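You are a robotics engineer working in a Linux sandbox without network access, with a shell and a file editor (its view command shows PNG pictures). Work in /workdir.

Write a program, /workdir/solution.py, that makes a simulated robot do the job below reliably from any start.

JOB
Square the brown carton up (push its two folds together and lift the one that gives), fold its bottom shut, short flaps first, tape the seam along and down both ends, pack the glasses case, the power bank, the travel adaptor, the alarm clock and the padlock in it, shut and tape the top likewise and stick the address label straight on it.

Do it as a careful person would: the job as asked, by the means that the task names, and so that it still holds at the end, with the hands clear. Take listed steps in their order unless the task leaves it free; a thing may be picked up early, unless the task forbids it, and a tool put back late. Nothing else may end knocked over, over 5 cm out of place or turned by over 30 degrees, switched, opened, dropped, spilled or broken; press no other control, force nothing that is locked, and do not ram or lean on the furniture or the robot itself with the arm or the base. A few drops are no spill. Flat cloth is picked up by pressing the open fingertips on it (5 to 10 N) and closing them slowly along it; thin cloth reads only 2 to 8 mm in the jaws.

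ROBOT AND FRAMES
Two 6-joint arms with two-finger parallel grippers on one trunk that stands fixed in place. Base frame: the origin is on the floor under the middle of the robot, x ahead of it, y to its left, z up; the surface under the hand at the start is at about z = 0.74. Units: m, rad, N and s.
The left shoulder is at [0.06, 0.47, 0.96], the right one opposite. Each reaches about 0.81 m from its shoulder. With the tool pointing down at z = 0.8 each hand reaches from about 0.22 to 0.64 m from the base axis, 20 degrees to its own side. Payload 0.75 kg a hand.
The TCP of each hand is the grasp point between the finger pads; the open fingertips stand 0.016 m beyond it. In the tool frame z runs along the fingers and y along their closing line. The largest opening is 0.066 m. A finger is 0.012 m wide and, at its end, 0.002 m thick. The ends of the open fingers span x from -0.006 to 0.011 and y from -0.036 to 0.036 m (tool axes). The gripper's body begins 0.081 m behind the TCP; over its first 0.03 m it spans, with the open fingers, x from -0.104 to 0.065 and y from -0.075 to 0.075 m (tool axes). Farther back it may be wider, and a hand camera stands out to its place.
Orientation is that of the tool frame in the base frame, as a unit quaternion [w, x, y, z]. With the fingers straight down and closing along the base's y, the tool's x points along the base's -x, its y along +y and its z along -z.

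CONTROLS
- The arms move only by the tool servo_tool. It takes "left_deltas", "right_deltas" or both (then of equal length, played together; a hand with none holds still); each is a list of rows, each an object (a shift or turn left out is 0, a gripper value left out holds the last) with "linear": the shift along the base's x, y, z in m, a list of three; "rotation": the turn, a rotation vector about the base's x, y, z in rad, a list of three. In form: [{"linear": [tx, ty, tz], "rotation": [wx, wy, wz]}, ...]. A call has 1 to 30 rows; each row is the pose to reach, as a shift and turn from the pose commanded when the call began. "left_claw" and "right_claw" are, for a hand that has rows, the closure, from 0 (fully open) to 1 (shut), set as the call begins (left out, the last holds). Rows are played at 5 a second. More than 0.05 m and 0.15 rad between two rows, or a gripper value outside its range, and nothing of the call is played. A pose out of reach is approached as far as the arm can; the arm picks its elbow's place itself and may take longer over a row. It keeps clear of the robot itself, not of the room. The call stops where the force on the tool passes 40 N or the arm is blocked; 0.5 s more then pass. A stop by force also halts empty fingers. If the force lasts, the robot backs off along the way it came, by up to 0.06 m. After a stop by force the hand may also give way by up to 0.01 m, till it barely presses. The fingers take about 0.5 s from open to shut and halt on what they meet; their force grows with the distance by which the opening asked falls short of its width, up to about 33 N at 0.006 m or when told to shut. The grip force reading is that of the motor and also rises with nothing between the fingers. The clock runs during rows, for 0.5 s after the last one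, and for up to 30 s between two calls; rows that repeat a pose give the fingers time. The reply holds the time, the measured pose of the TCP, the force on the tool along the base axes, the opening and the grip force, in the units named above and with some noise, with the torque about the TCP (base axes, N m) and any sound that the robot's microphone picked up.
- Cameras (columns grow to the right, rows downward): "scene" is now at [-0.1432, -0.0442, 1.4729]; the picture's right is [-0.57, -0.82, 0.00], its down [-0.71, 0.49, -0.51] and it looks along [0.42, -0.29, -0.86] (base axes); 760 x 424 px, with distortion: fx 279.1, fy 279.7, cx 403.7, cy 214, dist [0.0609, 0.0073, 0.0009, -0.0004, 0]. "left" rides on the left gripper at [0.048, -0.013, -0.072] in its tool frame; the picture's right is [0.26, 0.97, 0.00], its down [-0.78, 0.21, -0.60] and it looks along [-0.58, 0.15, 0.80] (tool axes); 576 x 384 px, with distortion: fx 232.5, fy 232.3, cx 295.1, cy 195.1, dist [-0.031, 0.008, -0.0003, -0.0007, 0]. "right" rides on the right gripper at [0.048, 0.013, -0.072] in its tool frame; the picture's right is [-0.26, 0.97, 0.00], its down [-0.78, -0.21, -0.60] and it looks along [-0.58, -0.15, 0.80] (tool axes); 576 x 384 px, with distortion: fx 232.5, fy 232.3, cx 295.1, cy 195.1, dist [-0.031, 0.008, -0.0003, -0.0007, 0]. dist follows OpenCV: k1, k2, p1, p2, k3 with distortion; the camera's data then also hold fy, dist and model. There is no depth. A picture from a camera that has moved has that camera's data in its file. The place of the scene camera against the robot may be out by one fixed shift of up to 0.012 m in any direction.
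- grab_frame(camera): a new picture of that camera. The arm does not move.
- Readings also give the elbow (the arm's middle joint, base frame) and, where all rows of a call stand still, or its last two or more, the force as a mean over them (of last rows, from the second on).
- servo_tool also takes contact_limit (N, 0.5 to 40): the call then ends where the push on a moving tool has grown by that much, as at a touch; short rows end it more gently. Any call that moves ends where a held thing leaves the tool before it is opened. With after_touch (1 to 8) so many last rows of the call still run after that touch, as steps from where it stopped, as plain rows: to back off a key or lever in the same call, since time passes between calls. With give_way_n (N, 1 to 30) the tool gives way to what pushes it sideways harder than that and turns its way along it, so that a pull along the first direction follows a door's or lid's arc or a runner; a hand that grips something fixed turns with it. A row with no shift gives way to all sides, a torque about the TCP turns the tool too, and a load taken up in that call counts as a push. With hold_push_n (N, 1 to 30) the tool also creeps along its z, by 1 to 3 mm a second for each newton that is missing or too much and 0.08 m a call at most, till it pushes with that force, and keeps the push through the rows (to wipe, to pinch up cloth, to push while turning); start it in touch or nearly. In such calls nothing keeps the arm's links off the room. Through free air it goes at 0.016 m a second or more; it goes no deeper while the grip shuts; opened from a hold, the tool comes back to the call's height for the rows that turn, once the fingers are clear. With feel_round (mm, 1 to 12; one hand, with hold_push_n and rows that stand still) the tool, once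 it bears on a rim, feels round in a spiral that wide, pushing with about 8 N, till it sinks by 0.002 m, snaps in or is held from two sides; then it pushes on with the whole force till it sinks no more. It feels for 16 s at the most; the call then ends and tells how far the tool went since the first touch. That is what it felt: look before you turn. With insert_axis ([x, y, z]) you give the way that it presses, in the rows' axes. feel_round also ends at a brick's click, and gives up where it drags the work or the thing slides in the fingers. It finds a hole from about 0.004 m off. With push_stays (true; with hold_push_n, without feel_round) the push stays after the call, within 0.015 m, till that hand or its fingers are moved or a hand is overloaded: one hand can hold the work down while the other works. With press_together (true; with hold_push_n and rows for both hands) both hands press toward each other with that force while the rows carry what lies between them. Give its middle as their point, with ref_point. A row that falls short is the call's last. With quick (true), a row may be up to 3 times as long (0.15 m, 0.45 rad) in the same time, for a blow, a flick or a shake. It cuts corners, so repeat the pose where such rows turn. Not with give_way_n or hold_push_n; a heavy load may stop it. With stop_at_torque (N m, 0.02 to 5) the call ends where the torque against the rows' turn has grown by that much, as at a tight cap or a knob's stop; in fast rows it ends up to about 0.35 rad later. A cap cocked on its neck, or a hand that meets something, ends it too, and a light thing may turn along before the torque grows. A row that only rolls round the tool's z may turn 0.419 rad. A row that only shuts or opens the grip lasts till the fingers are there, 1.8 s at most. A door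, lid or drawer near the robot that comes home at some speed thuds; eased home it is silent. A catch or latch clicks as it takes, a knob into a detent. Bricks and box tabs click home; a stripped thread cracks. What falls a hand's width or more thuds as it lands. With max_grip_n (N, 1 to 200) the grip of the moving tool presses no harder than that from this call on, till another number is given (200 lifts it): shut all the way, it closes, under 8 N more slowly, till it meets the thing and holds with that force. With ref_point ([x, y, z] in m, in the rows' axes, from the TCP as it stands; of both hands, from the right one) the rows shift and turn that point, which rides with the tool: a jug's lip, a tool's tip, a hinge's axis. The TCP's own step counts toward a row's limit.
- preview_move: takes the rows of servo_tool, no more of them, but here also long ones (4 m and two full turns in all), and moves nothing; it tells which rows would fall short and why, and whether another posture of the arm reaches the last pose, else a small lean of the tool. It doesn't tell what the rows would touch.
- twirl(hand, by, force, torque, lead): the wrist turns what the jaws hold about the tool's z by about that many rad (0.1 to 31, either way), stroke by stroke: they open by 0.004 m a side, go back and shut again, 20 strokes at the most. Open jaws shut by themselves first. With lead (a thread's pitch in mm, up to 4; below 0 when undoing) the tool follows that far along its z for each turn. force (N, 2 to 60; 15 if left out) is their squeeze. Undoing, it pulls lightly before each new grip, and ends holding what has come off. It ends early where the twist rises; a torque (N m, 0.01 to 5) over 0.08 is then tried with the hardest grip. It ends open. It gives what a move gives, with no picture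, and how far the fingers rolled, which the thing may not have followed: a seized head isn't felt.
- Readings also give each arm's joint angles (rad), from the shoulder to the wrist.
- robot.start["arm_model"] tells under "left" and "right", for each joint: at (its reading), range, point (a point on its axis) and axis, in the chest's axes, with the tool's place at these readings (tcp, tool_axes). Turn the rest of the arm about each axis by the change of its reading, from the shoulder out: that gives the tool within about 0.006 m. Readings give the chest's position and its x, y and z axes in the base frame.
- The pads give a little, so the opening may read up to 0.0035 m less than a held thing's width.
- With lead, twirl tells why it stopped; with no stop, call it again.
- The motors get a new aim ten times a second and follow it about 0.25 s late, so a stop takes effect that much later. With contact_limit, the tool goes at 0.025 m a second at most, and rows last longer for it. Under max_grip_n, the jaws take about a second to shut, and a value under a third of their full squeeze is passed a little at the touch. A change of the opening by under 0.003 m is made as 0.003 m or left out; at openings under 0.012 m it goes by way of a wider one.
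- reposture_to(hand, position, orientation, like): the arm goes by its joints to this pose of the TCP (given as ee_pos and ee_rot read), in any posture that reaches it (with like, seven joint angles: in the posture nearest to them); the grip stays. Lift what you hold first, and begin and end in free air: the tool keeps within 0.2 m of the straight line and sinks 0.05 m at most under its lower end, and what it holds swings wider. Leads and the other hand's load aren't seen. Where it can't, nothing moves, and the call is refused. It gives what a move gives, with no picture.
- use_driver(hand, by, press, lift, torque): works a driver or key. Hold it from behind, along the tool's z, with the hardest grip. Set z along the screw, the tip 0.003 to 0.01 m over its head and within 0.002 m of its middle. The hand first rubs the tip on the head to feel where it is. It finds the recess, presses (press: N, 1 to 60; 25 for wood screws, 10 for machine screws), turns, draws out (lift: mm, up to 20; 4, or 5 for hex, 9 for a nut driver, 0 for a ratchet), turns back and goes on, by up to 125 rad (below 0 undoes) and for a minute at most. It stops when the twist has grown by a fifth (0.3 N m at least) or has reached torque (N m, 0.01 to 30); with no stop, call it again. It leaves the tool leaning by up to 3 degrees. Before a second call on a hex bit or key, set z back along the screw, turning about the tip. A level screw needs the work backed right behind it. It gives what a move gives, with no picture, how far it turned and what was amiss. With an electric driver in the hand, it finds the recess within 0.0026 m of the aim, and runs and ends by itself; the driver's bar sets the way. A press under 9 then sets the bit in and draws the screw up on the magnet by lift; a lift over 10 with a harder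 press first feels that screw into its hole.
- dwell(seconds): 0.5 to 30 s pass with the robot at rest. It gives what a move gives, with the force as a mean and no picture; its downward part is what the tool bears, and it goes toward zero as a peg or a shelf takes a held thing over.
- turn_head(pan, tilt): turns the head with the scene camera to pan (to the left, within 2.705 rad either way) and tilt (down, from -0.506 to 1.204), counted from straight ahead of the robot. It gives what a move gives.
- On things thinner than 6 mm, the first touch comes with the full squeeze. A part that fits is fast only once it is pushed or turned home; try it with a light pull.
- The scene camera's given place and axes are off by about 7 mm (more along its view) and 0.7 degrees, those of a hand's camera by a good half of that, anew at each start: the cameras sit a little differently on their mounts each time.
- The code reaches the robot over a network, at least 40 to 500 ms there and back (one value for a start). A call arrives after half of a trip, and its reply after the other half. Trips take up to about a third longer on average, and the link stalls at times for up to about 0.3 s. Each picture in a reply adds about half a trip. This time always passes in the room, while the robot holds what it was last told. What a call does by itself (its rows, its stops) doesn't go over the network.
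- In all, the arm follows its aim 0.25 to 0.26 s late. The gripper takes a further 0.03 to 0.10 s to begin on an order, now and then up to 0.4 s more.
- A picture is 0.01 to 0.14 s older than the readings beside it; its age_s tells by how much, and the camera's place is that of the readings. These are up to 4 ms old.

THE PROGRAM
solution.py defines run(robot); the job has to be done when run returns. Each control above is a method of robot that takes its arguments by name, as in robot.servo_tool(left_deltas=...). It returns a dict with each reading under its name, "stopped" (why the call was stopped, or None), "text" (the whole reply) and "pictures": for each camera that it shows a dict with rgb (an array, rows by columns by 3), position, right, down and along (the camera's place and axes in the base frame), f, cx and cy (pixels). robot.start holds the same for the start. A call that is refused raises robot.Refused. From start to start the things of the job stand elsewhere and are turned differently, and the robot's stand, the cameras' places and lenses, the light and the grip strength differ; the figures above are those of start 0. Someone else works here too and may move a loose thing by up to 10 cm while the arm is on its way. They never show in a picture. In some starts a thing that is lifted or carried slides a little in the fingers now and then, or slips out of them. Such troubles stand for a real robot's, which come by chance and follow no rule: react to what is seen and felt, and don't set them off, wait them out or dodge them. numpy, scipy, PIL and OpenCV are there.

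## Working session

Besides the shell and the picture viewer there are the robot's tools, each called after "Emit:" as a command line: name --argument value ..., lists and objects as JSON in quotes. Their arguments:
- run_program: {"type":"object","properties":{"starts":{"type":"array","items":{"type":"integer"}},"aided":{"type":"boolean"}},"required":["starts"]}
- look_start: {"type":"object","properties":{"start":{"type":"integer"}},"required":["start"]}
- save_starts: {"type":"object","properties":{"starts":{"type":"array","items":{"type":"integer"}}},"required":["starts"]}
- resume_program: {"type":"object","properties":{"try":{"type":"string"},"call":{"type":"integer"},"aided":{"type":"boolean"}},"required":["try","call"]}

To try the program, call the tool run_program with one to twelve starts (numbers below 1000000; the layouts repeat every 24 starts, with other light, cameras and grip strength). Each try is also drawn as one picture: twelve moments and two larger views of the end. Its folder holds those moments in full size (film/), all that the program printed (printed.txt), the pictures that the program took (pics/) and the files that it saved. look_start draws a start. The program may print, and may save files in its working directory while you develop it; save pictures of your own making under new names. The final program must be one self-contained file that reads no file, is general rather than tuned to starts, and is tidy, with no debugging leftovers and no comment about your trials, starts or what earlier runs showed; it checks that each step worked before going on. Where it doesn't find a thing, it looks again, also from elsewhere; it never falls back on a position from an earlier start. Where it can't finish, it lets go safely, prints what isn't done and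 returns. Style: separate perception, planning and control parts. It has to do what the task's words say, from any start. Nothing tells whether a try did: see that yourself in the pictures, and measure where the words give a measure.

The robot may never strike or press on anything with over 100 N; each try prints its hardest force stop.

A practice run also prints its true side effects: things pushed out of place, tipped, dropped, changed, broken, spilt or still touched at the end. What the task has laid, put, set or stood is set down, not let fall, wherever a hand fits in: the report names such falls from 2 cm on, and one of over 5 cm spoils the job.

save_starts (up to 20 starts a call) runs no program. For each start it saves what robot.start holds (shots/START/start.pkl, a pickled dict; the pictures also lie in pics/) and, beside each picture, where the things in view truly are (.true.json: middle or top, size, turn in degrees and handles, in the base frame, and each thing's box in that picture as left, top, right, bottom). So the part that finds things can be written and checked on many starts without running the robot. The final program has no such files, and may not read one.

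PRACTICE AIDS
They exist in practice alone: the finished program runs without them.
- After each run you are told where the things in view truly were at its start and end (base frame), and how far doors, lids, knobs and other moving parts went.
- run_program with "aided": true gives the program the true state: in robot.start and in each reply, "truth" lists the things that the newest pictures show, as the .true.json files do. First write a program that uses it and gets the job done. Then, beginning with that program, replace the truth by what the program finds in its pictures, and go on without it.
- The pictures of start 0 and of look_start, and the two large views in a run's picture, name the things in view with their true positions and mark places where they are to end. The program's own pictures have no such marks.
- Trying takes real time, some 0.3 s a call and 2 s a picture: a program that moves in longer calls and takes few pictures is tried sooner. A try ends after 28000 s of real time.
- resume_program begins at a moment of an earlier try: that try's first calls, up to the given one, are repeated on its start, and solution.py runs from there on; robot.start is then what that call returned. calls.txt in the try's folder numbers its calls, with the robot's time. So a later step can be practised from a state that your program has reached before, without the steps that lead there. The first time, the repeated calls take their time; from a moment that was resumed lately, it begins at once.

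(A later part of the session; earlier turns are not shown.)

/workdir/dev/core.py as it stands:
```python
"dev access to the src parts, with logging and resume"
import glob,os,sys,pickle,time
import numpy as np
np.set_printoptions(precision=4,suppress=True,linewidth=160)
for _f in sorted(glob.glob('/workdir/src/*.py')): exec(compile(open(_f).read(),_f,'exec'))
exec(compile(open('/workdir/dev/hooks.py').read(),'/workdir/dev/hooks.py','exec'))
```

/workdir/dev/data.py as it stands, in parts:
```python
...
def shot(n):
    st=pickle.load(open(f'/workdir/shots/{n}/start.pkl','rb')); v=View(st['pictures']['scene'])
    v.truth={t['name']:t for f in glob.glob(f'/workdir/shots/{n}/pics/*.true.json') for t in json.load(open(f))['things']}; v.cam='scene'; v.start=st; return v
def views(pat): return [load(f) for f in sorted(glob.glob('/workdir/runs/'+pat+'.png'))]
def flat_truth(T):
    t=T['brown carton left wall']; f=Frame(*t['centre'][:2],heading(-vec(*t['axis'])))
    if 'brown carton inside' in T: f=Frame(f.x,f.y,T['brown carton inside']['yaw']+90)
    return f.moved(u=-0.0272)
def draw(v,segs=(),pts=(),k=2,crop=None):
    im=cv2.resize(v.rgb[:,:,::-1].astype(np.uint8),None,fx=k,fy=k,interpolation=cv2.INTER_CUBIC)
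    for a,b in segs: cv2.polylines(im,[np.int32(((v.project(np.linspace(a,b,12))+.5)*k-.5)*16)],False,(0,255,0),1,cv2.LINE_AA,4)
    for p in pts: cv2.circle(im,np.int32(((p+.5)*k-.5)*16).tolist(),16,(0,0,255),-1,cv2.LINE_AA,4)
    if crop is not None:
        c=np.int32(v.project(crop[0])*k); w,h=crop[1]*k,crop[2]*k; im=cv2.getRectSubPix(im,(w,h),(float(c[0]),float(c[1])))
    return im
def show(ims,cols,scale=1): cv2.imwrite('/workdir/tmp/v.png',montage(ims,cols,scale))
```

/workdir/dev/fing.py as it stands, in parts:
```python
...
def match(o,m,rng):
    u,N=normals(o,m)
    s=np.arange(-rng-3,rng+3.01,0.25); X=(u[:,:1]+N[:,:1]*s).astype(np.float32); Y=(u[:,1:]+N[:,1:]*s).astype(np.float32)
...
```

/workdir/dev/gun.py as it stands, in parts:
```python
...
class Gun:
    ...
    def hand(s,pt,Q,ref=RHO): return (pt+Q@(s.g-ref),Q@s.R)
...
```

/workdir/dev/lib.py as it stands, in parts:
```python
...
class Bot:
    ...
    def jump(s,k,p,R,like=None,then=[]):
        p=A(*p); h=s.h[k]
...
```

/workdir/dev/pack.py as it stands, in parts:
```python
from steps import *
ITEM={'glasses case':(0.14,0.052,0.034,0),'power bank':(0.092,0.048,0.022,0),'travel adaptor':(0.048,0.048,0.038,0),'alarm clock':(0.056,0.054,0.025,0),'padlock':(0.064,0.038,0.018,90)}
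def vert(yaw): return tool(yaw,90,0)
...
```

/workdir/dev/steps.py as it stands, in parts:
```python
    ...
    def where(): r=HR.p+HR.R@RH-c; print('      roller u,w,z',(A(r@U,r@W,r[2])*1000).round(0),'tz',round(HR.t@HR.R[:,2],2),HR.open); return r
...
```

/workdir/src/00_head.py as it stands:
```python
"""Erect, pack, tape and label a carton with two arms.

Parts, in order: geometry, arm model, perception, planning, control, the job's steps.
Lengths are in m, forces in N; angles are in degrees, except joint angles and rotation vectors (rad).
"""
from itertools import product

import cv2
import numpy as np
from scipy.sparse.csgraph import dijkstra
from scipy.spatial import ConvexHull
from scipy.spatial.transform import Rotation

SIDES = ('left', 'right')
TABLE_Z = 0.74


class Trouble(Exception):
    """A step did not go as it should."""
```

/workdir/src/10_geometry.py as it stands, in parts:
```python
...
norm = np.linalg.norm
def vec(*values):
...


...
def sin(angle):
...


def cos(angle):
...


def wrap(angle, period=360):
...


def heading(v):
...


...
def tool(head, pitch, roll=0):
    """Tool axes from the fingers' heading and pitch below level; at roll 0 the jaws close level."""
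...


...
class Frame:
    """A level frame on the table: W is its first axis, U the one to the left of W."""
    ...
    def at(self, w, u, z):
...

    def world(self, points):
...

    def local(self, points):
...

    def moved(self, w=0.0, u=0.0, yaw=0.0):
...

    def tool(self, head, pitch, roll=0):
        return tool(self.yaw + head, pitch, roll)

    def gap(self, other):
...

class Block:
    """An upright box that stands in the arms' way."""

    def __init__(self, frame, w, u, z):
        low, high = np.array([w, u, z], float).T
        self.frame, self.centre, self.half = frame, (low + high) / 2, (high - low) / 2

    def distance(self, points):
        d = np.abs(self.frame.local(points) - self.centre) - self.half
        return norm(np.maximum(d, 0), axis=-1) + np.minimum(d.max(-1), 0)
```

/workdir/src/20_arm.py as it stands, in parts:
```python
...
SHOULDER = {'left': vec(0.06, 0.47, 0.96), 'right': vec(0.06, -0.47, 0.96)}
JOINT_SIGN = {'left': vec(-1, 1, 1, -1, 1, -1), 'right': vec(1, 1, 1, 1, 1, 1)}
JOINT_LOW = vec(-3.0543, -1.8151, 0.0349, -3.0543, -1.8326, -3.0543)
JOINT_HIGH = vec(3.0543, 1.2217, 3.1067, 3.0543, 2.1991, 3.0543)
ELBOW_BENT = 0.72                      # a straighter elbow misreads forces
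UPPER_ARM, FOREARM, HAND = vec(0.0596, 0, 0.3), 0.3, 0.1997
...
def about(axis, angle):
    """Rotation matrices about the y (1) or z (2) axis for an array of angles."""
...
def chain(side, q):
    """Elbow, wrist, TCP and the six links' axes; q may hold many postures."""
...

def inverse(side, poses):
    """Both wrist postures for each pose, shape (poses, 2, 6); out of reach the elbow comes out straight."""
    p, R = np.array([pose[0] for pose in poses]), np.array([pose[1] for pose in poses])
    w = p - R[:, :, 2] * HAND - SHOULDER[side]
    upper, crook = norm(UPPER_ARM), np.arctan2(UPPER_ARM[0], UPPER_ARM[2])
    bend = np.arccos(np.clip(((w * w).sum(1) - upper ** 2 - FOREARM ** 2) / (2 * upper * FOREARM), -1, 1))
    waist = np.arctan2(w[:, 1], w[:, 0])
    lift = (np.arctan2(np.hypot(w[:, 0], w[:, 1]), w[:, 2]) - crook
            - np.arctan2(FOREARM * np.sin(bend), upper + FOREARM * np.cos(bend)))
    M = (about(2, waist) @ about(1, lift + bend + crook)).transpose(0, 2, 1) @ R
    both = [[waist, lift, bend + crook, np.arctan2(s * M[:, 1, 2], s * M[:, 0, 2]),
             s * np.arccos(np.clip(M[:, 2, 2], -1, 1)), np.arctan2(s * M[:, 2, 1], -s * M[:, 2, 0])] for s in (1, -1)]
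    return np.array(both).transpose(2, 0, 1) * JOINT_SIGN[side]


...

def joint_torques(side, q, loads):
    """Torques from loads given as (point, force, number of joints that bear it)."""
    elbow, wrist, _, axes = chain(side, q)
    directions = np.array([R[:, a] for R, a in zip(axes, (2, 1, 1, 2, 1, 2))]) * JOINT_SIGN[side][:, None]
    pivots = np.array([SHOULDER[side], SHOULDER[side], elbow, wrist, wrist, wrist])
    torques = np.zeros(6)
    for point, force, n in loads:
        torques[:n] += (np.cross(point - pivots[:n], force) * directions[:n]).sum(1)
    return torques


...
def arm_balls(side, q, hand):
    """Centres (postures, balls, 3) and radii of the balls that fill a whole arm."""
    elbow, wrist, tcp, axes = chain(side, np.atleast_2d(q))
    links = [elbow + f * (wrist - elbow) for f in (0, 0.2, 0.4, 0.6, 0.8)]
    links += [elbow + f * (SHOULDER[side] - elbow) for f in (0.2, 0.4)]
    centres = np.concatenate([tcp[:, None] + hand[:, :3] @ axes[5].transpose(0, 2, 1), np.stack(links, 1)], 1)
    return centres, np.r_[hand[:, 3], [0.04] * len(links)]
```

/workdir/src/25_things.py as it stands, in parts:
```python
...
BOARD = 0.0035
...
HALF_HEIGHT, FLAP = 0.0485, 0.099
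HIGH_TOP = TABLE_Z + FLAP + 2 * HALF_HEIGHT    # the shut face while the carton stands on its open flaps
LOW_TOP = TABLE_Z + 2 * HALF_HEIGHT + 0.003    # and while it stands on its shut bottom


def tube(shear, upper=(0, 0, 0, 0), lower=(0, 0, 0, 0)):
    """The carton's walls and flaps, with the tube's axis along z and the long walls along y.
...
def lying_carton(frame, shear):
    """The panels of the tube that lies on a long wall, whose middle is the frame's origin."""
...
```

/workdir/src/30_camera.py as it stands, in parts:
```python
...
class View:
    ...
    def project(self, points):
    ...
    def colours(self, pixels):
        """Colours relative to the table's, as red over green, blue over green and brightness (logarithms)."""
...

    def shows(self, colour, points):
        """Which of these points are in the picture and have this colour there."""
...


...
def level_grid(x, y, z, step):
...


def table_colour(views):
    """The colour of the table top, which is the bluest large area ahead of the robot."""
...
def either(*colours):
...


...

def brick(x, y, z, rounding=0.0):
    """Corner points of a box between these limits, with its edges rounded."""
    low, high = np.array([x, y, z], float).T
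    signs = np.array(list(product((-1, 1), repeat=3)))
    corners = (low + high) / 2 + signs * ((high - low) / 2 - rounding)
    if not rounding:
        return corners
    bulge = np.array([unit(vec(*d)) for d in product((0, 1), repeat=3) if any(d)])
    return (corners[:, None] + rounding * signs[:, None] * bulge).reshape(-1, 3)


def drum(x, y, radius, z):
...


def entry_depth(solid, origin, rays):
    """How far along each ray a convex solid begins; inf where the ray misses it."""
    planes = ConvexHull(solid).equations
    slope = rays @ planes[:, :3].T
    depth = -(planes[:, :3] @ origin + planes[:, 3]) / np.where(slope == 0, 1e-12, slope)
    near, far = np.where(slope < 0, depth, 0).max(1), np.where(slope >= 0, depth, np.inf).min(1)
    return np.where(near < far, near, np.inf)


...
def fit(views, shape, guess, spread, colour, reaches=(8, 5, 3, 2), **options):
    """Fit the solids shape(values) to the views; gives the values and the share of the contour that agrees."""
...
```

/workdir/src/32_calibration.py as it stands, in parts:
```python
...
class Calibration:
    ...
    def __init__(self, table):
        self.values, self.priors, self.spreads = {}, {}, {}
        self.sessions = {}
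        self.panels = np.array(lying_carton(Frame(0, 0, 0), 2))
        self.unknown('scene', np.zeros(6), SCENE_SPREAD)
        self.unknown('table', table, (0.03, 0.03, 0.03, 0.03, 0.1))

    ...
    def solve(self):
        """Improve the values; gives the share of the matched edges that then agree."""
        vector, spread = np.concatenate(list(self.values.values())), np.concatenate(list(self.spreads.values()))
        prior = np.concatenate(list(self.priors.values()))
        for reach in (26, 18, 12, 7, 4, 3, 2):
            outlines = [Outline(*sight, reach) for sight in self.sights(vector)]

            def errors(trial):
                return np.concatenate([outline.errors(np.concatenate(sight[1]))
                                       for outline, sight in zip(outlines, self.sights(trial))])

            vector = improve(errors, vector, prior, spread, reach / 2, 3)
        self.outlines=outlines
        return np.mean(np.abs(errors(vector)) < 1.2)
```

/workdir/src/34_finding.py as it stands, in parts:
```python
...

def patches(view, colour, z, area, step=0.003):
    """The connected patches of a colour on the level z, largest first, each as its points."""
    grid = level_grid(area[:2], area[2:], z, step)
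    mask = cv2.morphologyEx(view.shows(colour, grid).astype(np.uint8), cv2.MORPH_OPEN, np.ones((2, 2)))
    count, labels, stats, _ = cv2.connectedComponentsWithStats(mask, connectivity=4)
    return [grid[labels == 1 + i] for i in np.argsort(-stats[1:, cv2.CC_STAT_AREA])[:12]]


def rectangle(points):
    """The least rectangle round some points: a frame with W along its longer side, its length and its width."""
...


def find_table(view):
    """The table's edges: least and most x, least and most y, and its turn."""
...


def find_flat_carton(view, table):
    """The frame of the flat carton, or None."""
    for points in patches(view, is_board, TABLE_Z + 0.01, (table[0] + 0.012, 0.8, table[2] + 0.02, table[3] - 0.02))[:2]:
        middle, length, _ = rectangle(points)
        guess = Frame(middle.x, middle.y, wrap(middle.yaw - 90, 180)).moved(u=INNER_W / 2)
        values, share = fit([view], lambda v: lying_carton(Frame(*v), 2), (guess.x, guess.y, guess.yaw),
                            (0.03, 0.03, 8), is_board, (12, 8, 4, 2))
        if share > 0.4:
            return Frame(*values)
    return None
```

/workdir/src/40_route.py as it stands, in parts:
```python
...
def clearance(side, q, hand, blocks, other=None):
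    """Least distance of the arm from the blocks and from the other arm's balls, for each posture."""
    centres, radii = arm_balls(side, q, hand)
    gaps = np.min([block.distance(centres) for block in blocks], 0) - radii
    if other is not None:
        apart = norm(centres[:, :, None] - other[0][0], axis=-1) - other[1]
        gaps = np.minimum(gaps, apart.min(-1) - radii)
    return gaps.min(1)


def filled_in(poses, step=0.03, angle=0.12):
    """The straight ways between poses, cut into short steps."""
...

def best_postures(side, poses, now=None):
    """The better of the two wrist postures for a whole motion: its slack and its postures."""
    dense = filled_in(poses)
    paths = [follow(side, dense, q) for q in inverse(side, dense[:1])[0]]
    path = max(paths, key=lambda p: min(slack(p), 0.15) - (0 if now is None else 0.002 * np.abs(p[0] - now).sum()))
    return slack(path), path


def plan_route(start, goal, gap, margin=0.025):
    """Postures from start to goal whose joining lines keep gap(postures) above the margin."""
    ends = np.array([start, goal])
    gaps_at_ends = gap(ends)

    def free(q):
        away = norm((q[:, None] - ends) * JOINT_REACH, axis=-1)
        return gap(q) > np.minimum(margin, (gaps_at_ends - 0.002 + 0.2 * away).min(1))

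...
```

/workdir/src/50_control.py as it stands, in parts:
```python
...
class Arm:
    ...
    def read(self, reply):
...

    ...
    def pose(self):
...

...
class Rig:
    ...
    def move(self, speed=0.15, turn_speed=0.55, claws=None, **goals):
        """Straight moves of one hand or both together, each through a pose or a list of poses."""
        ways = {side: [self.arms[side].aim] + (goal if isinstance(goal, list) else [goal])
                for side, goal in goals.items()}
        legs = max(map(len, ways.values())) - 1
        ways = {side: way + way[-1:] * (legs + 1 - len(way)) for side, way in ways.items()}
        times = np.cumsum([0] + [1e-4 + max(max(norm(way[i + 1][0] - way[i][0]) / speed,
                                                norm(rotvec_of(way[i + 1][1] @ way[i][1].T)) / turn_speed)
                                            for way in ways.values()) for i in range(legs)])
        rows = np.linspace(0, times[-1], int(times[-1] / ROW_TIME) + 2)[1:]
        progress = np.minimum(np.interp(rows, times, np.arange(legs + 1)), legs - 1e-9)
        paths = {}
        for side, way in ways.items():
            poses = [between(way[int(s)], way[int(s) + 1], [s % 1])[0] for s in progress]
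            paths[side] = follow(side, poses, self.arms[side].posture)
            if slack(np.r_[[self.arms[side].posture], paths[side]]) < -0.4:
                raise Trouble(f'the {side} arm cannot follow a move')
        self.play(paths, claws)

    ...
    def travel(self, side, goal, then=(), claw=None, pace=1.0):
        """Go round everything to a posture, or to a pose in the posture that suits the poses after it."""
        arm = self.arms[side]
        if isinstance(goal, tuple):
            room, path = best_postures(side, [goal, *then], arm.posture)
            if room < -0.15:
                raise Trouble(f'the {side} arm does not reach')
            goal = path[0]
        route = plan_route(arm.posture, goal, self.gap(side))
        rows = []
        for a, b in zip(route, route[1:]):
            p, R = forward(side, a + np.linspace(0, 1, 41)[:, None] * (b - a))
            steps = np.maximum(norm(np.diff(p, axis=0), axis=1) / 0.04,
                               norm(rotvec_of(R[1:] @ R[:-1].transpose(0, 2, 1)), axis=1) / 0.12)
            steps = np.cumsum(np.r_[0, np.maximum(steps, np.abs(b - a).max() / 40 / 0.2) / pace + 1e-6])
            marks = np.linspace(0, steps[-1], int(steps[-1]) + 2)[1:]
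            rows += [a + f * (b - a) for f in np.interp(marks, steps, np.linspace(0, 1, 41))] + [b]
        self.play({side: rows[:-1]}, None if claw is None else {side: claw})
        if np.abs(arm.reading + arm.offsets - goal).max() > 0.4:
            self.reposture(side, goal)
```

View /workdir/tmp/v.png

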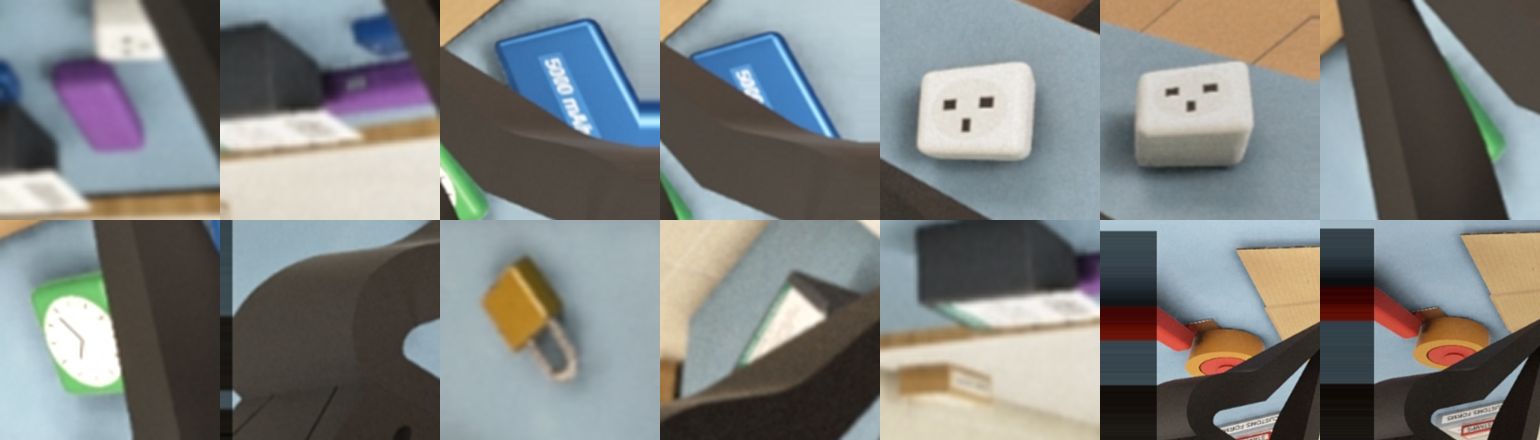

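```bash
cd /workdir; python3 - <<'E'
import re
def sub(f,a,b):
    s=open(f).read(); assert a in s,(f,a); open(f,'w').write(s.replace(a,b))
s=open('src/20_arm.py').read()
i=s.index('def inverse('); j=s.index('def joint_torques')
s=s[:i]+'''def stacked(poses):
    return np.array([p for p, _ in poses]), np.array([R for _, R in poses])


def inverse(side, p, R):
    """Both wrist postures for poses of any shape, as (..., 2, 6); out of reach the elbow comes out straight."""
    w = p - R[..., 2] * HAND - SHOULDER[side]
    upper, crook = norm(UPPER_ARM), np.arctan2(UPPER_ARM[0], UPPER_ARM[2])
    bend = np.arccos(np.clip(((w * w).sum(-1) - upper ** 2 - FOREARM ** 2) / (2 * upper * FOREARM), -1, 1))
    waist = np.arctan2(w[..., 1], w[..., 0])
    lift = (np.arctan2(np.hypot(w[..., 0], w[..., 1]), w[..., 2]) - crook
            - np.arctan2(FOREARM * np.sin(bend), upper + FOREARM * np.cos(bend)))
    M = (about(2, waist) @ about(1, lift + bend + crook)).swapaxes(-1, -2) @ R
    both = [np.stack([waist, lift, bend + crook, np.arctan2(s * M[..., 1, 2], s * M[..., 0, 2]),
                      s * np.arccos(np.clip(M[..., 2, 2], -1, 1)), np.arctan2(s * M[..., 2, 1], -s * M[..., 2, 0])], -1)
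            for s in (1, -1)]
    return np.stack(both, -2) * JOINT_SIGN[side]


def follow(pairs, q):
    """From pairs of postures (..., steps, 2, 6), those that follow on q without a jump."""
    path = []
    for pair in np.moveaxis(pairs, -3, 0):
        first, second = pair[..., 0, :], pair[..., 1, :]
        q = np.where(np.abs(first - q).sum(-1, keepdims=True) < np.abs(second - q).sum(-1, keepdims=True), first, second)
        path.append(q)
    return np.stack(path, -2)


def slack(path):
    """How far runs of postures (..., steps, 6) keep from the joints' ends, a straight elbow and a wrist flip (rad)."""
    room = np.minimum(np.minimum(path - JOINT_LOW, JOINT_HIGH - path).min(-1), path[..., 2] - ELBOW_BENT).min(-1)
    return np.minimum(room, 0.7 - np.abs(np.diff(path, axis=-2)).max((-1, -2), initial=0))


'''+s[j:]
s=s.replace('''    """Centres (postures, balls, 3) and radii of the balls that fill a whole arm."""
    elbow, wrist, tcp, axes = chain(side, np.atleast_2d(q))''','''    """Centres (..., balls, 3) and radii of the balls that fill a whole arm."""
    elbow, wrist, tcp, axes = chain(side, q)''').replace("centres = np.concatenate([tcp[:, None] + hand[:, :3] @ axes[5].transpose(0, 2, 1), np.stack(links, 1)], 1)","centres = np.concatenate([tcp[..., None, :] + hand[:, :3] @ axes[5].swapaxes(-1, -2), np.stack(links, -2)], -2)")
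open('src/20_arm.py','w').write(s)
sub('src/40_route.py','''        apart = norm(centres[:, :, None] - other[0][0], axis=-1) - other[1]''','''        apart = norm(centres[..., None, :] - other[0], axis=-1) - other[1]''')
sub('src/40_route.py','return gaps.min(1)','return gaps.min(-1)')
s=open('src/40_route.py').read()
i=s.index('def best_postures('); j=s.index('def plan_route')
s=s[:i]+'''def best_postures(side, p, R, now=None):
    """For motions given as poses (..., steps), the slack and the postures with the better of the two wrist postures."""
    pairs = inverse(side, p, R)
    paths = follow(pairs[..., None, :, :, :], pairs[..., 0, :, :])
    room = slack(paths)
    merit = room if now is None else np.minimum(room, 0.15) - 0.002 * np.abs(paths[..., 0, :] - now).sum(-1)
    first = merit[..., 0] > merit[..., 1]
    return np.where(first, room[..., 0], room[..., 1]), np.where(first[..., None, None], paths[..., 0, :, :], paths[..., 1, :, :])


'''+s[j:]
open('src/40_route.py','w').write(s)
sub('src/50_control.py','paths[side] = follow(side, poses, self.arms[side].posture)','paths[side] = follow(inverse(side, *stacked(poses)), self.arms[side].posture)')
sub('src/50_control.py','room, path = best_postures(side, [goal, *then], arm.posture)','room, path = best_postures(side, *stacked(filled_in([goal, *then])), arm.posture)')
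sub('src/32_calibration.py','        self.outlines=outlines\n','')
sub('src/10_geometry.py','''    def tool(self, head, pitch, roll=0):
        return tool(self.yaw + head, pitch, roll)
''','''    def pose(self, local):
        """A pose given in this frame, in the base frame."""
        return self.world(local[0]), self.R @ local[1]

    def poses(self, local):
        return [self.pose(pose) for pose in local]
''')
sub('src/00_head.py','from itertools import product\n','from collections import namedtuple\nfrom itertools import product\n')
s=open('src/30_camera.py').read()
i=s.index('def brick('); j=s.index('def entry_depth')
shapes=s[i:j]; open('src/30_camera.py','w').write(s[:i]+s[j:])
open('src/10_geometry.py','a').write(shapes)
s=open('src/25_things.py').read()
s=s.replace('''HIGH_TOP = TABLE_Z + FLAP + 2 * HALF_HEIGHT    # the shut face while the carton stands on its open flaps
LOW_TOP = TABLE_Z + 2 * HALF_HEIGHT + 0.003    # and while it stands on its shut bottom
''','''HIGH_TOP = 0.9363                              # the shut face while the carton stands on its open flaps
LOW_TOP = 0.8398                               # and while it stands on its shut bottom
FLOOR = TABLE_Z + 2 * BOARD

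Item = namedtuple('Item', 'length width height rounding')
ITEMS = {'glasses case': Item(0.14, 0.052, 0.034, 0.008), 'power bank': Item(0.092, 0.048, 0.022, 0.005),
         'travel adaptor': Item(0.048, 0.048, 0.038, 0.004), 'alarm clock': Item(0.056, 0.054, 0.025, 0.004),
         'padlock': Item(0.037, 0.038, 0.018, 0.002)}
SHACKLE = 0.027                                # how far it stands out of the padlock's body, along W

GUN_Z = 0.769                                  # the gun's middle plane while it lies on its side
ROLLER, ROLLER_RADIUS = vec(0.143, -0.048, 0), 0.012
LABEL_Z, LABEL_LENGTH, LABEL_WIDTH = 0.815, 0.13, 0.092
''')
s+='''def standing_carton(frame, top, upper=(0, 0, 0, 0), shear=90):
    """The panels of the carton that stands round the frame's origin, with its upper creases below this top."""
    lower = (0, 0, 0, 0) if top == HIGH_TOP else (None,) * 4
    return [frame.world(panel + (top - BOARD / 2 - HALF_HEIGHT) * Z) for panel in tube(shear, upper, lower)]


def item_solid(name):
    length, width, height, rounding = ITEMS[name]
    return brick((-length / 2, length / 2), (-width / 2, width / 2), (TABLE_Z, TABLE_Z + height), rounding)


def item_block(name, frame):
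    length, width, height, _ = ITEMS[name]
    return Block(frame, (-length / 2, length / 2 + SHACKLE * (name == 'padlock')), (-width / 2, width / 2), (0, TABLE_Z + height))


def gun_solids():
    """The gun's handle and roll. Its x runs from handle to roll, its z along the roll's axis."""
    return [brick((-0.15, -0.025), (-0.028, -0.006), (-0.017, 0.017), 0.005), drum(0.04, 0.011, 0.053, (-0.024, 0.024))]


def gun_blocks(frame):
    return {'gun': Block(frame, (-0.02, 0.157), (-0.062, 0.066), (0, 0.797)),
            'gun handle': Block(frame, (-0.152, 0), (-0.03, -0.004), (0, 0.788))}


def label_solid(z):
    return brick((-LABEL_LENGTH / 2, LABEL_LENGTH / 2), (-LABEL_WIDTH / 2, LABEL_WIDTH / 2), (z, z + 0.0005))


def feeder_block(label):
    return Block(label, (-LABEL_LENGTH / 2, 0.08), (-0.06, 0.06), (0, LABEL_Z + 0.002))


'''
open('src/25_things.py','w').write(s)
open('src/34_finding.py','a').write('''ITEM_COLOUR = {'glasses case': is_purple, 'power bank': is_navy, 'travel adaptor': is_white,
               'alarm clock': either(is_green, is_white), 'padlock': is_brass}


def place(views, solids, guess, colour, spread=(0.02, 0.02, 20), **options):
    """Fit solids that stand in a frame; gives the frame and the share of their contour that agrees."""
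    values, share = fit(views, lambda v: [Frame(*v).world(solid) for solid in solids], (guess.x, guess.y, guess.yaw),
                        spread, colour, **options)
    return Frame(*values), share


def pixels_for(view, length, point):
    return length * view.focal[0] / norm(point - view.position)


def find_item(view, name, area):
    """The frame of an item within this area of the table, or None."""
    item, solid = ITEMS[name], item_solid(name)
    seed = is_green if name == 'alarm clock' else ITEM_COLOUR[name]
    cover = either(is_dark, is_green) if name == 'travel adaptor' else is_dark
    found = [(None, 0.4)]
    for points in patches(view, seed, TABLE_Z + 0.65 * item.height, area, 0.002, 0.012 * (name == 'alarm clock'))[:5]:
        guess, length, width = rectangle(points)
        if 0.5 < length / item.length < 1.9 and 0.4 < width / item.width < 1.9:
            reach = max(pixels_for(view, 0.01, guess.at(0, 0, TABLE_Z)), 4)
            found += [place([view], [solid], guess.moved(yaw=yaw), ITEM_COLOUR[name], cover=cover,
                            reaches=(reach, 0.7 * reach, 3, 2))
                      for yaw in ((0,) if item.length > 1.5 * item.width else (0, 30, 60))]
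    frame = max(found, key=lambda result: result[1])[0]
    if frame and name == 'padlock':
        ring = np.array([(w, u, TABLE_Z + 0.01) for w in (0.028, 0.034, 0.04) for u in (-0.009, 0.009)])
        frame = max((frame.moved(yaw=yaw) for yaw in (0, 90, 180, 270)), key=lambda f: steeliness(view, f.world(ring)))
    return frame


def steeliness(view, points):
    r, b, _ = view.colours(view.project(points))
    return np.mean(np.where((r > 0.25) | (b < -0.35), 0, r - b))


def find_gun(view, area):
    """The frame of the tape gun that lies on its side, or None."""
    found = [(None, 0.4)]
    for points in patches(view, is_red_or_orange, GUN_Z + 0.01, area, closing=0.03)[:2]:
        centre = points.mean(0)
        axis = np.linalg.svd(points - centre, full_matrices=False)[2][0]
        for way in (axis, -axis):
            guess = Frame(*centre[:2], heading(way) - 10).moved(w=-0.005)
            reach = max(pixels_for(view, 0.015, centre), 8)
            found.append(place([view], [solid + GUN_Z * Z for solid in gun_solids()], guess, is_red_or_orange,
                               reaches=(reach, reach / 2, 3, 2)))
    return max(found, key=lambda result: result[1])[0]


def find_label(view, z, area):
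    """The frame of the label on the level z, with W along it and away from the robot; or None."""
    found, paper = [(None, 0.4)], either(is_white, is_green)
    for points in patches(view, paper, z, area, closing=0.012)[:4]:
        guess, length, width = rectangle(points)
        if 0.7 < length / LABEL_LENGTH < 1.3 and 0.7 < width / LABEL_WIDTH < 1.3:
            found.append(place([view], [label_solid(z)], Frame(guess.x, guess.y, wrap(guess.yaw, 180)), paper,
                               cover=is_purple))
    return max(found, key=lambda result: result[1])[0]


def find_card(view, table, label):
    """A block round the card that stands at the back of the table, or None."""
    feeder = label.world(brick((-0.08, 0.09), (-0.07, 0.07), (TABLE_Z, LABEL_Z + 0.01)))
    for points in patches(view, is_white, TABLE_Z, (0.6, 1.0, table[2] + 0.1, table[3] - 0.1), closing=0.02)[:1]:
        points = points[np.isinf(entry_depth(feeder, view.position, points - view.position))]
        if len(points) > 1000:
            corners = points[ConvexHull(points[:, :2]).vertices]
            edges = np.roll(corners, -1, 0) - corners
            foot = np.argmax(-edges[:, 1] - np.abs(edges[:, 0]))
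            frame = Frame(*corners[foot, :2], heading(edges[foot]) + 90)
            w, u, _ = frame.local(points).T
            return Block(frame, (-0.005, 0.15), (u[w < 0.04].min() - 0.01, u[w < 0.04].max() + 0.01), (0, 1.02))
    return None


''')
sub('src/34_finding.py','''def patches(view, colour, z, area, step=0.003):
    """The connected patches of a colour on the level z, largest first, each as its points."""
    grid = level_grid(area[:2], area[2:], z, step)
    mask = cv2.morphologyEx(view.shows(colour, grid).astype(np.uint8), cv2.MORPH_OPEN, np.ones((2, 2)))
''','''def patches(view, colour, z, area, step=0.003, closing=0.0):
    """The patches of a colour on the level z, with gaps closed up to a width; largest first, each as its points."""
    grid = level_grid(area[:2], area[2:], z, step)
    mask = view.shows(colour, grid).astype(np.uint8)
    for kind, size in ((cv2.MORPH_CLOSE, int(closing / step) | 1), (cv2.MORPH_OPEN, 3)):
        mask = cv2.morphologyEx(mask, kind, np.ones((size, size)))
''')
E
cat > tmp/t.py <<'E'
import sys; sys.path.insert(0,'/workdir/dev')
from data import *
ims=[]
for n in range(12):
    v=views(f'090_start{n}/my/*scene')[0]; T={**shot(n).truth,**v.truth}; v.table_colour=table_colour([v]); table=find_table(v); t0=time.time()
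    area=(table[0]+0.01,0.75,table[2]+0.02,table[3]-0.01); g=find_flat_carton(v,table); f=flat_truth(T); bias=g.origin-f.origin
    out=[]; segs=[]
    def wire(s): h=ConvexHull(s[:,:2]).vertices; z=s[:,2].max(); return [(vec(*s[a,:2],z),vec(*s[b,:2],z)) for a,b in zip(h,np.roll(h,1))]
    def rep(nm,fr,t,per,off=0,w=0):
        if fr is None: out.append(nm+' NONE'); return
        if t is None: out.append(nm+' ?'); return
        d=(fr.moved(w=w).origin-bias)[:2]-vec(*t['centre'][:2]); out.append(f"{nm} {norm(d)*1e3:.0f}/{wrap(fr.yaw-t['yaw']-off,per):.0f}")
    for nm in ITEMS:
        fr=find_item(v,nm,area); rep(nm[-4:],fr,T.get(nm),{'padlock':360,'glasses case':180,'power bank':180}.get(nm,90),90*(nm=='padlock'),0.0135*(nm=='padlock'))
        if fr: segs+=wire(fr.world(item_solid(nm)))
    gun=find_gun(v,area); rep('gun',gun,T.get('tape gun'),360)
    lab=find_label(v,LABEL_Z,area); rep('lab',lab,T.get('address label'),180,90)
    card=find_card(v,table,lab) if lab else None
    print(n,' '.join(out),card and (card.frame.at(*card.centre-card.half*X).round(2)[:2],round(card.half[1],2)),f'{time.time()-t0:.1f}s')
E
python3 tmp/t.py; grep -o '"name": "[^"]*"' shots/0/pics/*.true.json | cut -d: -f3 | sort -u | tr '\n' ' '
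```

```text
 "address label"  "alarm clock"  "brown carton back bottom flap"  "brown carton back wall"  "brown carton front bottom flap"  "brown carton front top flap"  "brown carton inside"  "brown carton left bottom flap"  "brown carton left top flap"  "brown carton left wall"  "brown carton"  "glasses case"  "label feeder"  "padlock"  "power bank"  "travel adaptor" Traceback (most recent call last):
  File "/workdir/tmp/t.py", line 6, in <module>
    area=(table[0]+0.01,0.75,table[2]+0.02,table[3]-0.01); g=find_flat_carton(v,table); f=flat_truth(T); bias=g.origin-f.origin
                                                                                                              ^^^^^^^^
AttributeError: 'NoneType' object has no attribute 'origin'
```

```bash
cd /workdir; cat > tmp/t2.py <<'E'
import sys; sys.path.insert(0,'/workdir/dev')
from data import *
for n in range(12):
    v=views(f'090_start{n}/my/*scene')[0]; v.table_colour=table_colour([v]); table=find_table(v); f=flat_truth(shot(n).truth)
    for points in patches(v, is_board, TABLE_Z + 0.01, (table[0] + 0.012, 0.8, table[2] + 0.02, table[3] - 0.02))[:1]:
        m,l,w=rectangle(points); guess = Frame(m.x, m.y, wrap(m.yaw - 90, 180)).moved(u=INNER_W / 2)
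        print(n,table.round(2),f,guess,round(l,2),round(w,2),fit([v], lambda v: lying_carton(Frame(*v), 2), (guess.x, guess.y, guess.yaw),(0.03, 0.03, 8), is_board, (12, 8, 4, 2)))
E
python3 tmp/t2.py
```

```text
0 [ 0.23  1.04 -1.1   0.24  0.  ] (0.4625, -0.3501, 16.0) (0.4878, -0.4454, 16.4) 0.62 0.29 (array([ 0.4891, -0.4425, 17.055 ]), np.float64(0.36936936936936937))
1 [ 0.22  1.03 -1.11  0.24  0.  ] (0.3707, -0.3684, 21.0) (0.3629, -0.3739, 21.8) 0.45 0.29 (array([ 0.3631, -0.376 , 21.6908]), np.float64(0.7697368421052632))
2 [ 0.32  1.18 -1.13  0.25  0.  ] (0.4685, -0.3482, -1.0) (0.5135, -0.4465, 0.0) 0.61 0.36 (array([ 0.4843, -0.4357, -1.4549]), np.float64(0.42028985507246375))
3 [ 0.32  1.17 -1.08  0.28  0.  ] (0.4450, -0.3762, 0.0) (0.4620, -0.4400, 6.2) 0.62 0.31 (array([ 0.4502, -0.4307, -0.1312]), np.float64(0.2661290322580645))
4 [ 0.24  1.07 -1.04  0.31  0.  ] (0.5313, -0.3038, -10.0) (0.5107, -0.2978, -8.7) 0.44 0.3 (array([ 0.5172, -0.2979, -9.9755]), np.float64(0.8854961832061069))
5 [ 0.22  1.03 -1.09  0.25  0.  ] (0.3984, -0.3531, 5.0) (0.3988, -0.3510, 6.3) 0.45 0.29 (array([ 0.4008, -0.3526,  6.4331]), np.float64(0.8842975206611571))
6 [ 0.26  1.1  -0.95  0.41  0.  ] (0.5328, -0.1878, -29.0) (0.5281, -0.1830, -28.3) 0.45 0.3 (array([  0.5322,  -0.1843, -29.2346]), np.float64(0.8548387096774194))
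7 [ 0.33  1.17 -1.    0.36  0.  ] (0.5546, -0.2772, -3.0) (0.5725, -0.2795, 0.0) 0.45 0.3 (array([ 0.5785, -0.2757, -1.8414]), np.float64(0.8476190476190476))
8 [ 0.26  1.12 -0.95  0.41  0.  ] (0.4124, -0.2122, 3.0) (0.4159, -0.2117, 3.6) 0.45 0.3 (array([ 0.4183, -0.2107,  3.3042]), np.float64(0.8548387096774194))
9 [ 0.32  1.14 -1.02  0.33  0.  ] (0.5237, -0.2579, -9.0) (0.5269, -0.2804, -8.7) 0.44 0.3 (array([ 0.5315, -0.2805, -8.9601]), np.float64(0.8482758620689655))
10 [ 0.32  1.18 -1.01  0.37  0.  ] (0.4970, -0.2442, 0.0) (0.5194, -0.2511, 1.4) 0.45 0.3 (array([ 0.5209, -0.2476,  1.08  ]), np.float64(0.7943262411347518))
11 [ 0.38  1.24 -0.87  0.5   0.  ] (0.5071, -0.1421, -4.0) (0.5262, -0.1565, -1.6) 0.45 0.29 (array([ 0.5263, -0.1536, -4.1271]), np.float64(0.5929203539823009))
```

```bash
cd /workdir; cat > dev/ed.py <<'E'
def sub(f,a,b,n=1):
    import glob
    f=glob.glob('/workdir/src/'+f+'*')[0]; s=open(f).read(); assert a in s,(f,a); open(f,'w').write(s.replace(a,b) if n==0 else s.replace(a,b,n))
def redef(f,name,new):
    "replace a top-level def/class or a method"
    import glob,re
    f=glob.glob('/workdir/src/'+f+'*')[0]; L=open(f).read().split('\n')
    i=[k for k,l in enumerate(L) if re.match(r'\s*(def|class) '+name+r'\b',l)][0]; ind=len(L[i])-len(L[i].lstrip()); j=i+1
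    while j<len(L) and (not L[j].strip() or len(L[j])-len(L[j].lstrip())>ind): j+=1
    while not L[j-1].strip(): j-=1
    if not new:
        while j<len(L) and not L[j].strip(): j+=1
    open(f,'w').write('\n'.join(L[:i]+(new.strip('\n').split('\n') if new else [])+L[j:]))
E
python3 - <<'E'
import sys; sys.path.insert(0,'dev'); from ed import *
redef('34','patches','''
def patches(view, colour, z, area, step=0.003, closing=0.0, opening=0.006):
    """The patches of a colour on the level z, without gaps and strips up to a width; largest first, as points."""
    grid = level_grid(area[:2], area[2:], z, step)
    mask = view.shows(colour, grid).astype(np.uint8)
    for kind, width in ((cv2.MORPH_CLOSE, closing), (cv2.MORPH_OPEN, opening)):
        mask = cv2.morphologyEx(mask, kind, cv2.getStructuringElement(cv2.MORPH_ELLIPSE, (int(width / step) | 1,) * 2),
                                borderType=cv2.BORDER_CONSTANT, borderValue=0)
    _, labels, stats, _ = cv2.connectedComponentsWithStats(mask, connectivity=4)
    return [grid[labels == 1 + i] for i in np.argsort(-stats[1:, cv2.CC_STAT_AREA])[:12]]
''')
redef('34','find_flat_carton','''
def find_flat_carton(view, table):
    """The frame of the flat carton, or None."""
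    area = table[0] + 0.012, 0.8, table[2] + 0.02, table[3] - 0.02
    for points in patches(view, is_board, TABLE_Z + 0.01, area, 0.004, 0.02, 0.16)[:2]:
        middle = rectangle(points)[0]
        guess = Frame(middle.x, middle.y, wrap(middle.yaw - 90, 180)).moved(u=INNER_W / 2)
        frame, share = place([view], lying_carton(BASE, 2), guess, is_board, (0.03, 0.03, 8), reaches=(12, 8, 4, 2))
        if share > 0.4:
            return frame
    return None
''')
sub('10','class Block:','BASE = Frame(0, 0, 0)\n\n\nclass Block:')
E
sed -i 's/Frame(0, 0, 0)/BASE/g' src/[2-9]*.py; python3 tmp/t.py
```

```text
0 case 3/-1 bank 1/-0 ptor 3/2 lock 3/1 lock 7/2 gun ? lab 3/0 (array([ 0.7 , -0.52]), np.float64(0.23)) 0.4s
1 case 1/-1 bank 2/0 ptor 3/-1 lock 3/-2 lock 20/-126 gun ? lab 3/-1 (array([ 0.74, -0.48]), np.float64(0.23)) 0.4s
2 case 6/0 bank 5/-0 ptor 3/-0 lock 3/-1 lock 3/-13 gun ? lab 7/0 (array([ 0.83, -0.33]), np.float64(0.23)) 0.3s
3 case 7/1 bank 4/0 ptor 9/2 lock 11/2 lock 14/-167 gun ? lab 9/0 (array([ 0.87, -0.34]), np.float64(0.23)) 0.4s
4 case 2/-1 bank 2/-1 ptor 0/3 lock 1/3 lock 10/-36 gun ? lab 2/-1 (array([ 0.65, -0.37]), np.float64(0.22)) 0.4s
5 case 12/0 bank 6/2 ptor 2/-6 lock 8/-3 lock 10/6 gun ? lab 9/0 (array([ 0.75, -0.36]), np.float64(0.22)) 0.4s
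6 case 4/-1 bank 4/-0 ptor 4/-1 lock 3/-2 lock NONE gun ? lab 3/1 (array([ 0.7 , -0.24]), np.float64(0.23)) 0.4s
7 case 8/3 bank 6/0 ptor 4/1 lock 8/12 lock 23/172 gun ? lab 8/2 (array([ 0.8 , -0.24]), np.float64(0.23)) 0.3s
8 case 4/0 bank 4/1 ptor 3/1 lock 3/-1 lock 27/-170 gun ? lab 5/0 (array([ 0.76, -0.34]), np.float64(0.24)) 0.4s
9 case 1/1 bank 1/1 ptor 2/2 lock 9/-15 lock 15/125 gun ? lab 6/-0 (array([ 0.82, -0.26]), np.float64(0.23)) 0.4s
10 case 11/2 bank 6/1 ptor 6/1 lock 5/1 lock 6/-7 gun ? lab 9/1 (array([ 0.86, -0.33]), np.float64(0.23)) 0.4s
11 case 8/-0 bank 6/0 ptor 4/-1 lock 6/0 lock 15/-4 gun ? lab 6/1 (array([ 0.8, -0.1]), np.float64(0.23)) 0.3s
```

```bash
cd /workdir; cat >> dev/data.py <<'E'
def wires(solids):
    segs=[]
    for s in solids:
        if len(s)==8: segs+=[(s[i],s[i|k]) for i in range(8) for k in (1,2,4) if not i&k]
        else: h=ConvexHull(s[:,:2]).vertices; z=s[:,2].max(); segs+=[(vec(*s[a,:2],z),vec(*s[b,:2],z)) for a,b in zip(h,np.roll(h,1))]
    return segs
def bsolid(b): lo,hi=b.centre-b.half,b.centre+b.half; return b.frame.world(brick((lo[0],hi[0]),(lo[1],hi[1]),(max(lo[2],TABLE_Z),hi[2])))
E
cat > tmp/t2.py <<'E'
import sys; sys.path.insert(0,'/workdir/dev')
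from data import *
ims=[]
for n in range(12):
    v=views(f'090_start{n}/my/*scene')[0]; v.table_colour=table_colour([v]); table=find_table(v); area=(table[0]+0.01,0.75,table[2]+0.02,table[3]-0.01)
    gun=find_gun(v,area); lab=find_label(v,LABEL_Z,area); card=find_card(v,table,lab); print(n,gun,end='; ')
    if n in (1,3,6,9):
        S=[bsolid(card),bsolid(feeder_block(lab))]+([gun.world(s+GUN_Z*Z) for s in gun_solids()] if gun else [])+[f.world(item_solid(k)) for k in ITEMS for f in [find_item(v,k,area)] if f]
        ims.append(draw(v,wires(S),k=2,crop=(vec(0.55,-0.28,0.74),390,200)))
show(ims,2)
E
python3 tmp/t2.py
```

```text
0 (0.5195, -0.7582, 18.2); 1 (0.4977, -0.8034, 11.4); 2 (0.5597, -0.7727, 20.6); 3 (0.5100, -0.7495, 6.9); 4 (0.4484, -0.7572, -20.8); 5 (0.4857, -0.7643, 21.4); 6 (0.5119, -0.6448, -19.6); 7 (0.5784, -0.7113, -21.0); 8 (0.5448, -0.6537, 14.1); 9 (0.5487, -0.6948, -19.4); 10 (0.5404, -0.6833, 5.6); 11 (0.6426, -0.5396, -17.7); 
```

View /workdir/tmp/v.png

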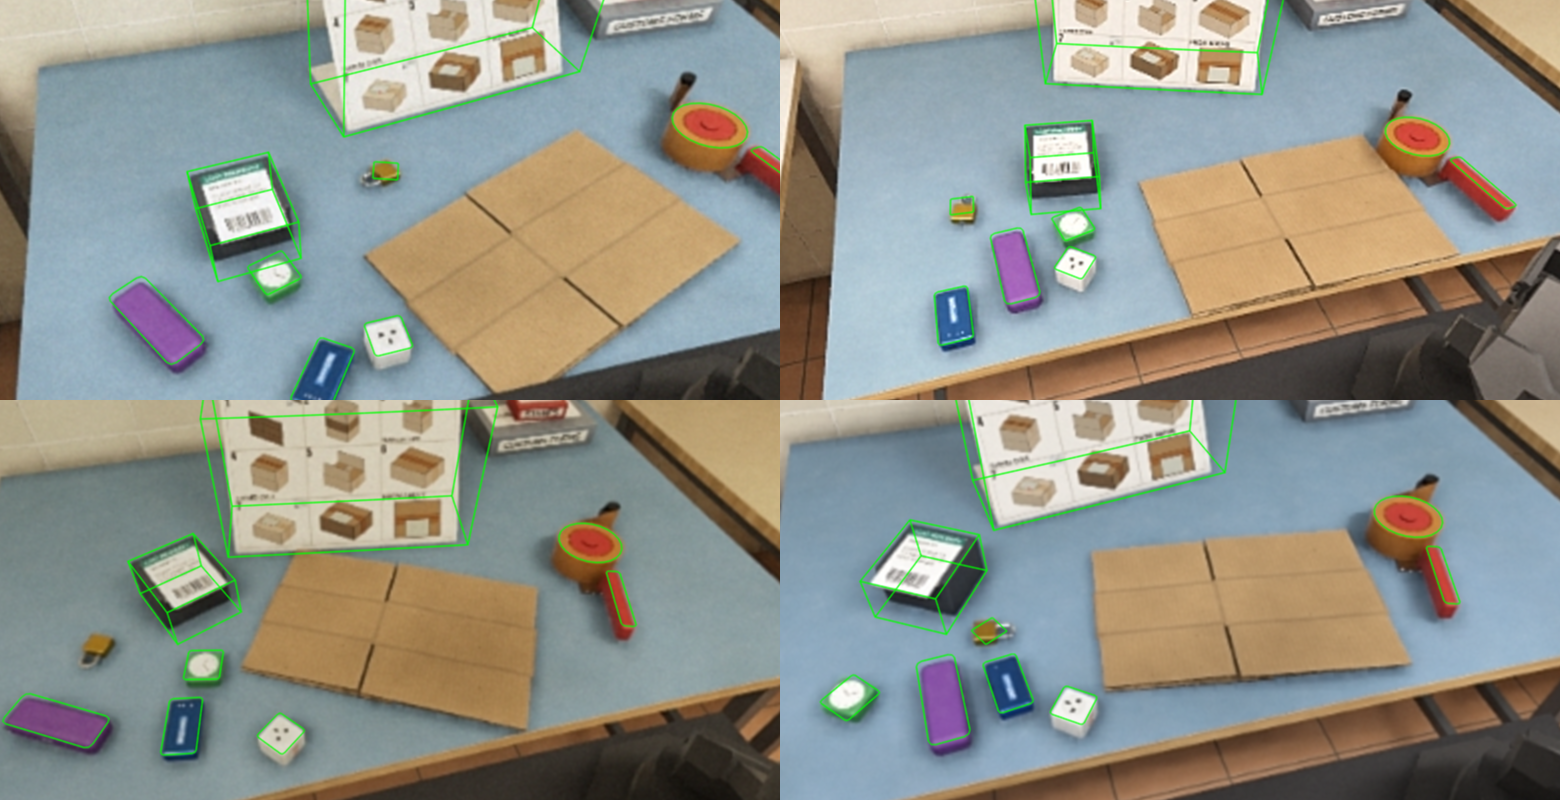

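```bash
cd /workdir; python3 - <<'E'
import sys; sys.path.insert(0,'dev'); from ed import *
redef('34','find_item','''
def find_item(view, name, area):
    """The frame of an item within this area of the table, or None."""
    item, (seed, colour, cover) = ITEMS[name], ITEM_LOOKS[name]
    found = [(None, 0.35)]
    for points in patches(view, colour, TABLE_Z + 0.65 * item.height, area, 0.002, 0.008, 0.012):
        guess, length, width = rectangle(points)
        if 0.6 < length / item.length < 1.9 and 0.5 < width / item.width < 1.9 and view.shows(seed, points).mean() > 0.1:
            guesses = [guess.moved(yaw=yaw) for yaw in ((0,) if item.length > 1.5 * item.width else (0, 30, 60))]
            if name == 'padlock':
                guesses = [toward_shackle(view, guess)]
            reach = max(pixels_for(view, 0.008, guess.at(0, 0, TABLE_Z)), 3)
            found += [place([view], [item_solid(name)], guess, colour, (0.01, 0.01, 12), cover=cover,
                            reaches=(reach, 0.7 * reach, 3, 2)) for guess in guesses]
    return max(found, key=lambda result: result[1])[0]
''')
redef('34','steeliness','''
def toward_shackle(view, body):
    """The padlock's frame, turned so that W points to the steel beside its body."""
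    shackle = level_grid((0.027, 0.043), (-0.012, 0.013), TABLE_Z + 0.01, 0.003)
    frames = [body.moved(yaw=yaw) for yaw in range(0, 360, 5)]
    r, b, light = view.colours(view.project(np.array([frame.world(shackle) for frame in frames])))
    steel = np.where((r > 0.3) | (r < 0) | (np.abs(b + 0.15) > 0.25) | (light < -1.1), 0, r - b).mean(1)
    return frames[np.argmax(sum(np.roll(steel, shift) for shift in range(-2, 3)))]
''')
s=open('src/34_finding.py').read(); i=s.index('ITEM_COLOUR = '); j=s.index('def place')
s=s[:i]+s[j:]
s=s.replace('def patches(','''# for each item: a colour that it must have in part, its colour as a whole, and the colour of what may hide it
ITEM_LOOKS = {'glasses case': (is_purple, is_purple, is_dark), 'power bank': (is_navy, is_navy, is_dark),
              'travel adaptor': (is_white, is_white, either(is_dark, is_green)),
              'alarm clock': (is_green, either(is_green, is_white), is_dark),
              'padlock': (is_brass, either(is_brass, is_board), is_dark)}


def patches(''',1)
open('src/34_finding.py','w').write(s)
E
python3 tmp/t.py | cut -c1-90
```

```text
Traceback (most recent call last):
  File "/workdir/tmp/t.py", line 14, in <module>
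    fr=find_item(v,nm,area); rep(nm[-4:],fr,T.get(nm),{'padlock':360,'glasses case':180,'power bank':180}.get(nm,90),90*(nm=='padlock'),0.0135*(nm=='padlock'))
  File "/workdir/src/34_finding.py", line 67, in find_item
    guesses = [toward_shackle(view, guess)]
               ~~~~~~~~~~~~~~^^^^^^^^^^^^^
  File "/workdir/src/34_finding.py", line 80, in toward_shackle
    return frames[np.argmax(sum(np.roll(steel, shift) for shift in range(-2, 3)))]
           ~~~~~~^^^^^^^^^^^^^^^^^^^^^^^^^^^^^^^^^^^^^^^^^^^^^^^^^^^^^^^^^^^^^^^^^
IndexError: list index out of range
```

```bash
cd /workdir; sed -i 's/TABLE_Z + 0.01, 0.003)$/TABLE_Z + 0.01, 0.003).reshape(-1, 3)/' src/34_finding.py; python3 tmp/t.py | cut -c1-90
```

```text
0 case 2/-0 bank 1/-0 ptor 2/2 lock 4/-3 lock 6/-3 gun ? lab 3/0 (array([ 0.7 , -0.52]), n
1 case 3/-2 bank 2/0 ptor 3/-1 lock 3/-2 lock 4/-1 gun ? lab 3/-1 (array([ 0.74, -0.48]), 
2 case 6/0 bank 5/-0 ptor 3/-0 lock 2/-2 lock 3/2 gun ? lab 7/0 (array([ 0.83, -0.33]), np
3 case 7/1 bank 4/1 ptor 8/1 lock 9/3 lock NONE gun ? lab 9/0 (array([ 0.87, -0.34]), np.f
4 case 2/-1 bank 2/-1 ptor 1/5 lock 1/-0 lock 3/4 gun ? lab 2/-1 (array([ 0.65, -0.37]), n
5 case 12/0 bank 6/2 ptor 1/0 lock NONE lock 8/2 gun ? lab 9/0 (array([ 0.75, -0.36]), np.
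6 case 4/-1 bank 4/-0 ptor 4/1 lock 2/-3 lock 4/4 gun ? lab 3/1 (array([ 0.7 , -0.24]), np
7 case 8/2 bank 6/0 ptor 4/1 lock 7/-1 lock 4/1 gun ? lab 8/2 (array([ 0.8 , -0.24]), np.f
8 case 5/0 bank 4/1 ptor 3/1 lock 3/7 lock 1/11 gun ? lab 5/0 (array([ 0.76, -0.34]), np.f
9 case 1/1 bank 2/1 ptor 2/2 lock 3/-2 lock 5/1 gun ? lab 6/-0 (array([ 0.82, -0.26]), np.
10 case 11/1 bank 6/1 ptor 6/1 lock 3/5 lock 7/-3 gun ? lab 9/1 (array([ 0.86, -0.33]), np
11 case 8/-1 bank 6/0 ptor 4/-1 lock 7/0 lock NONE gun ? lab 6/1 (array([ 0.8, -0.1]), np.
```

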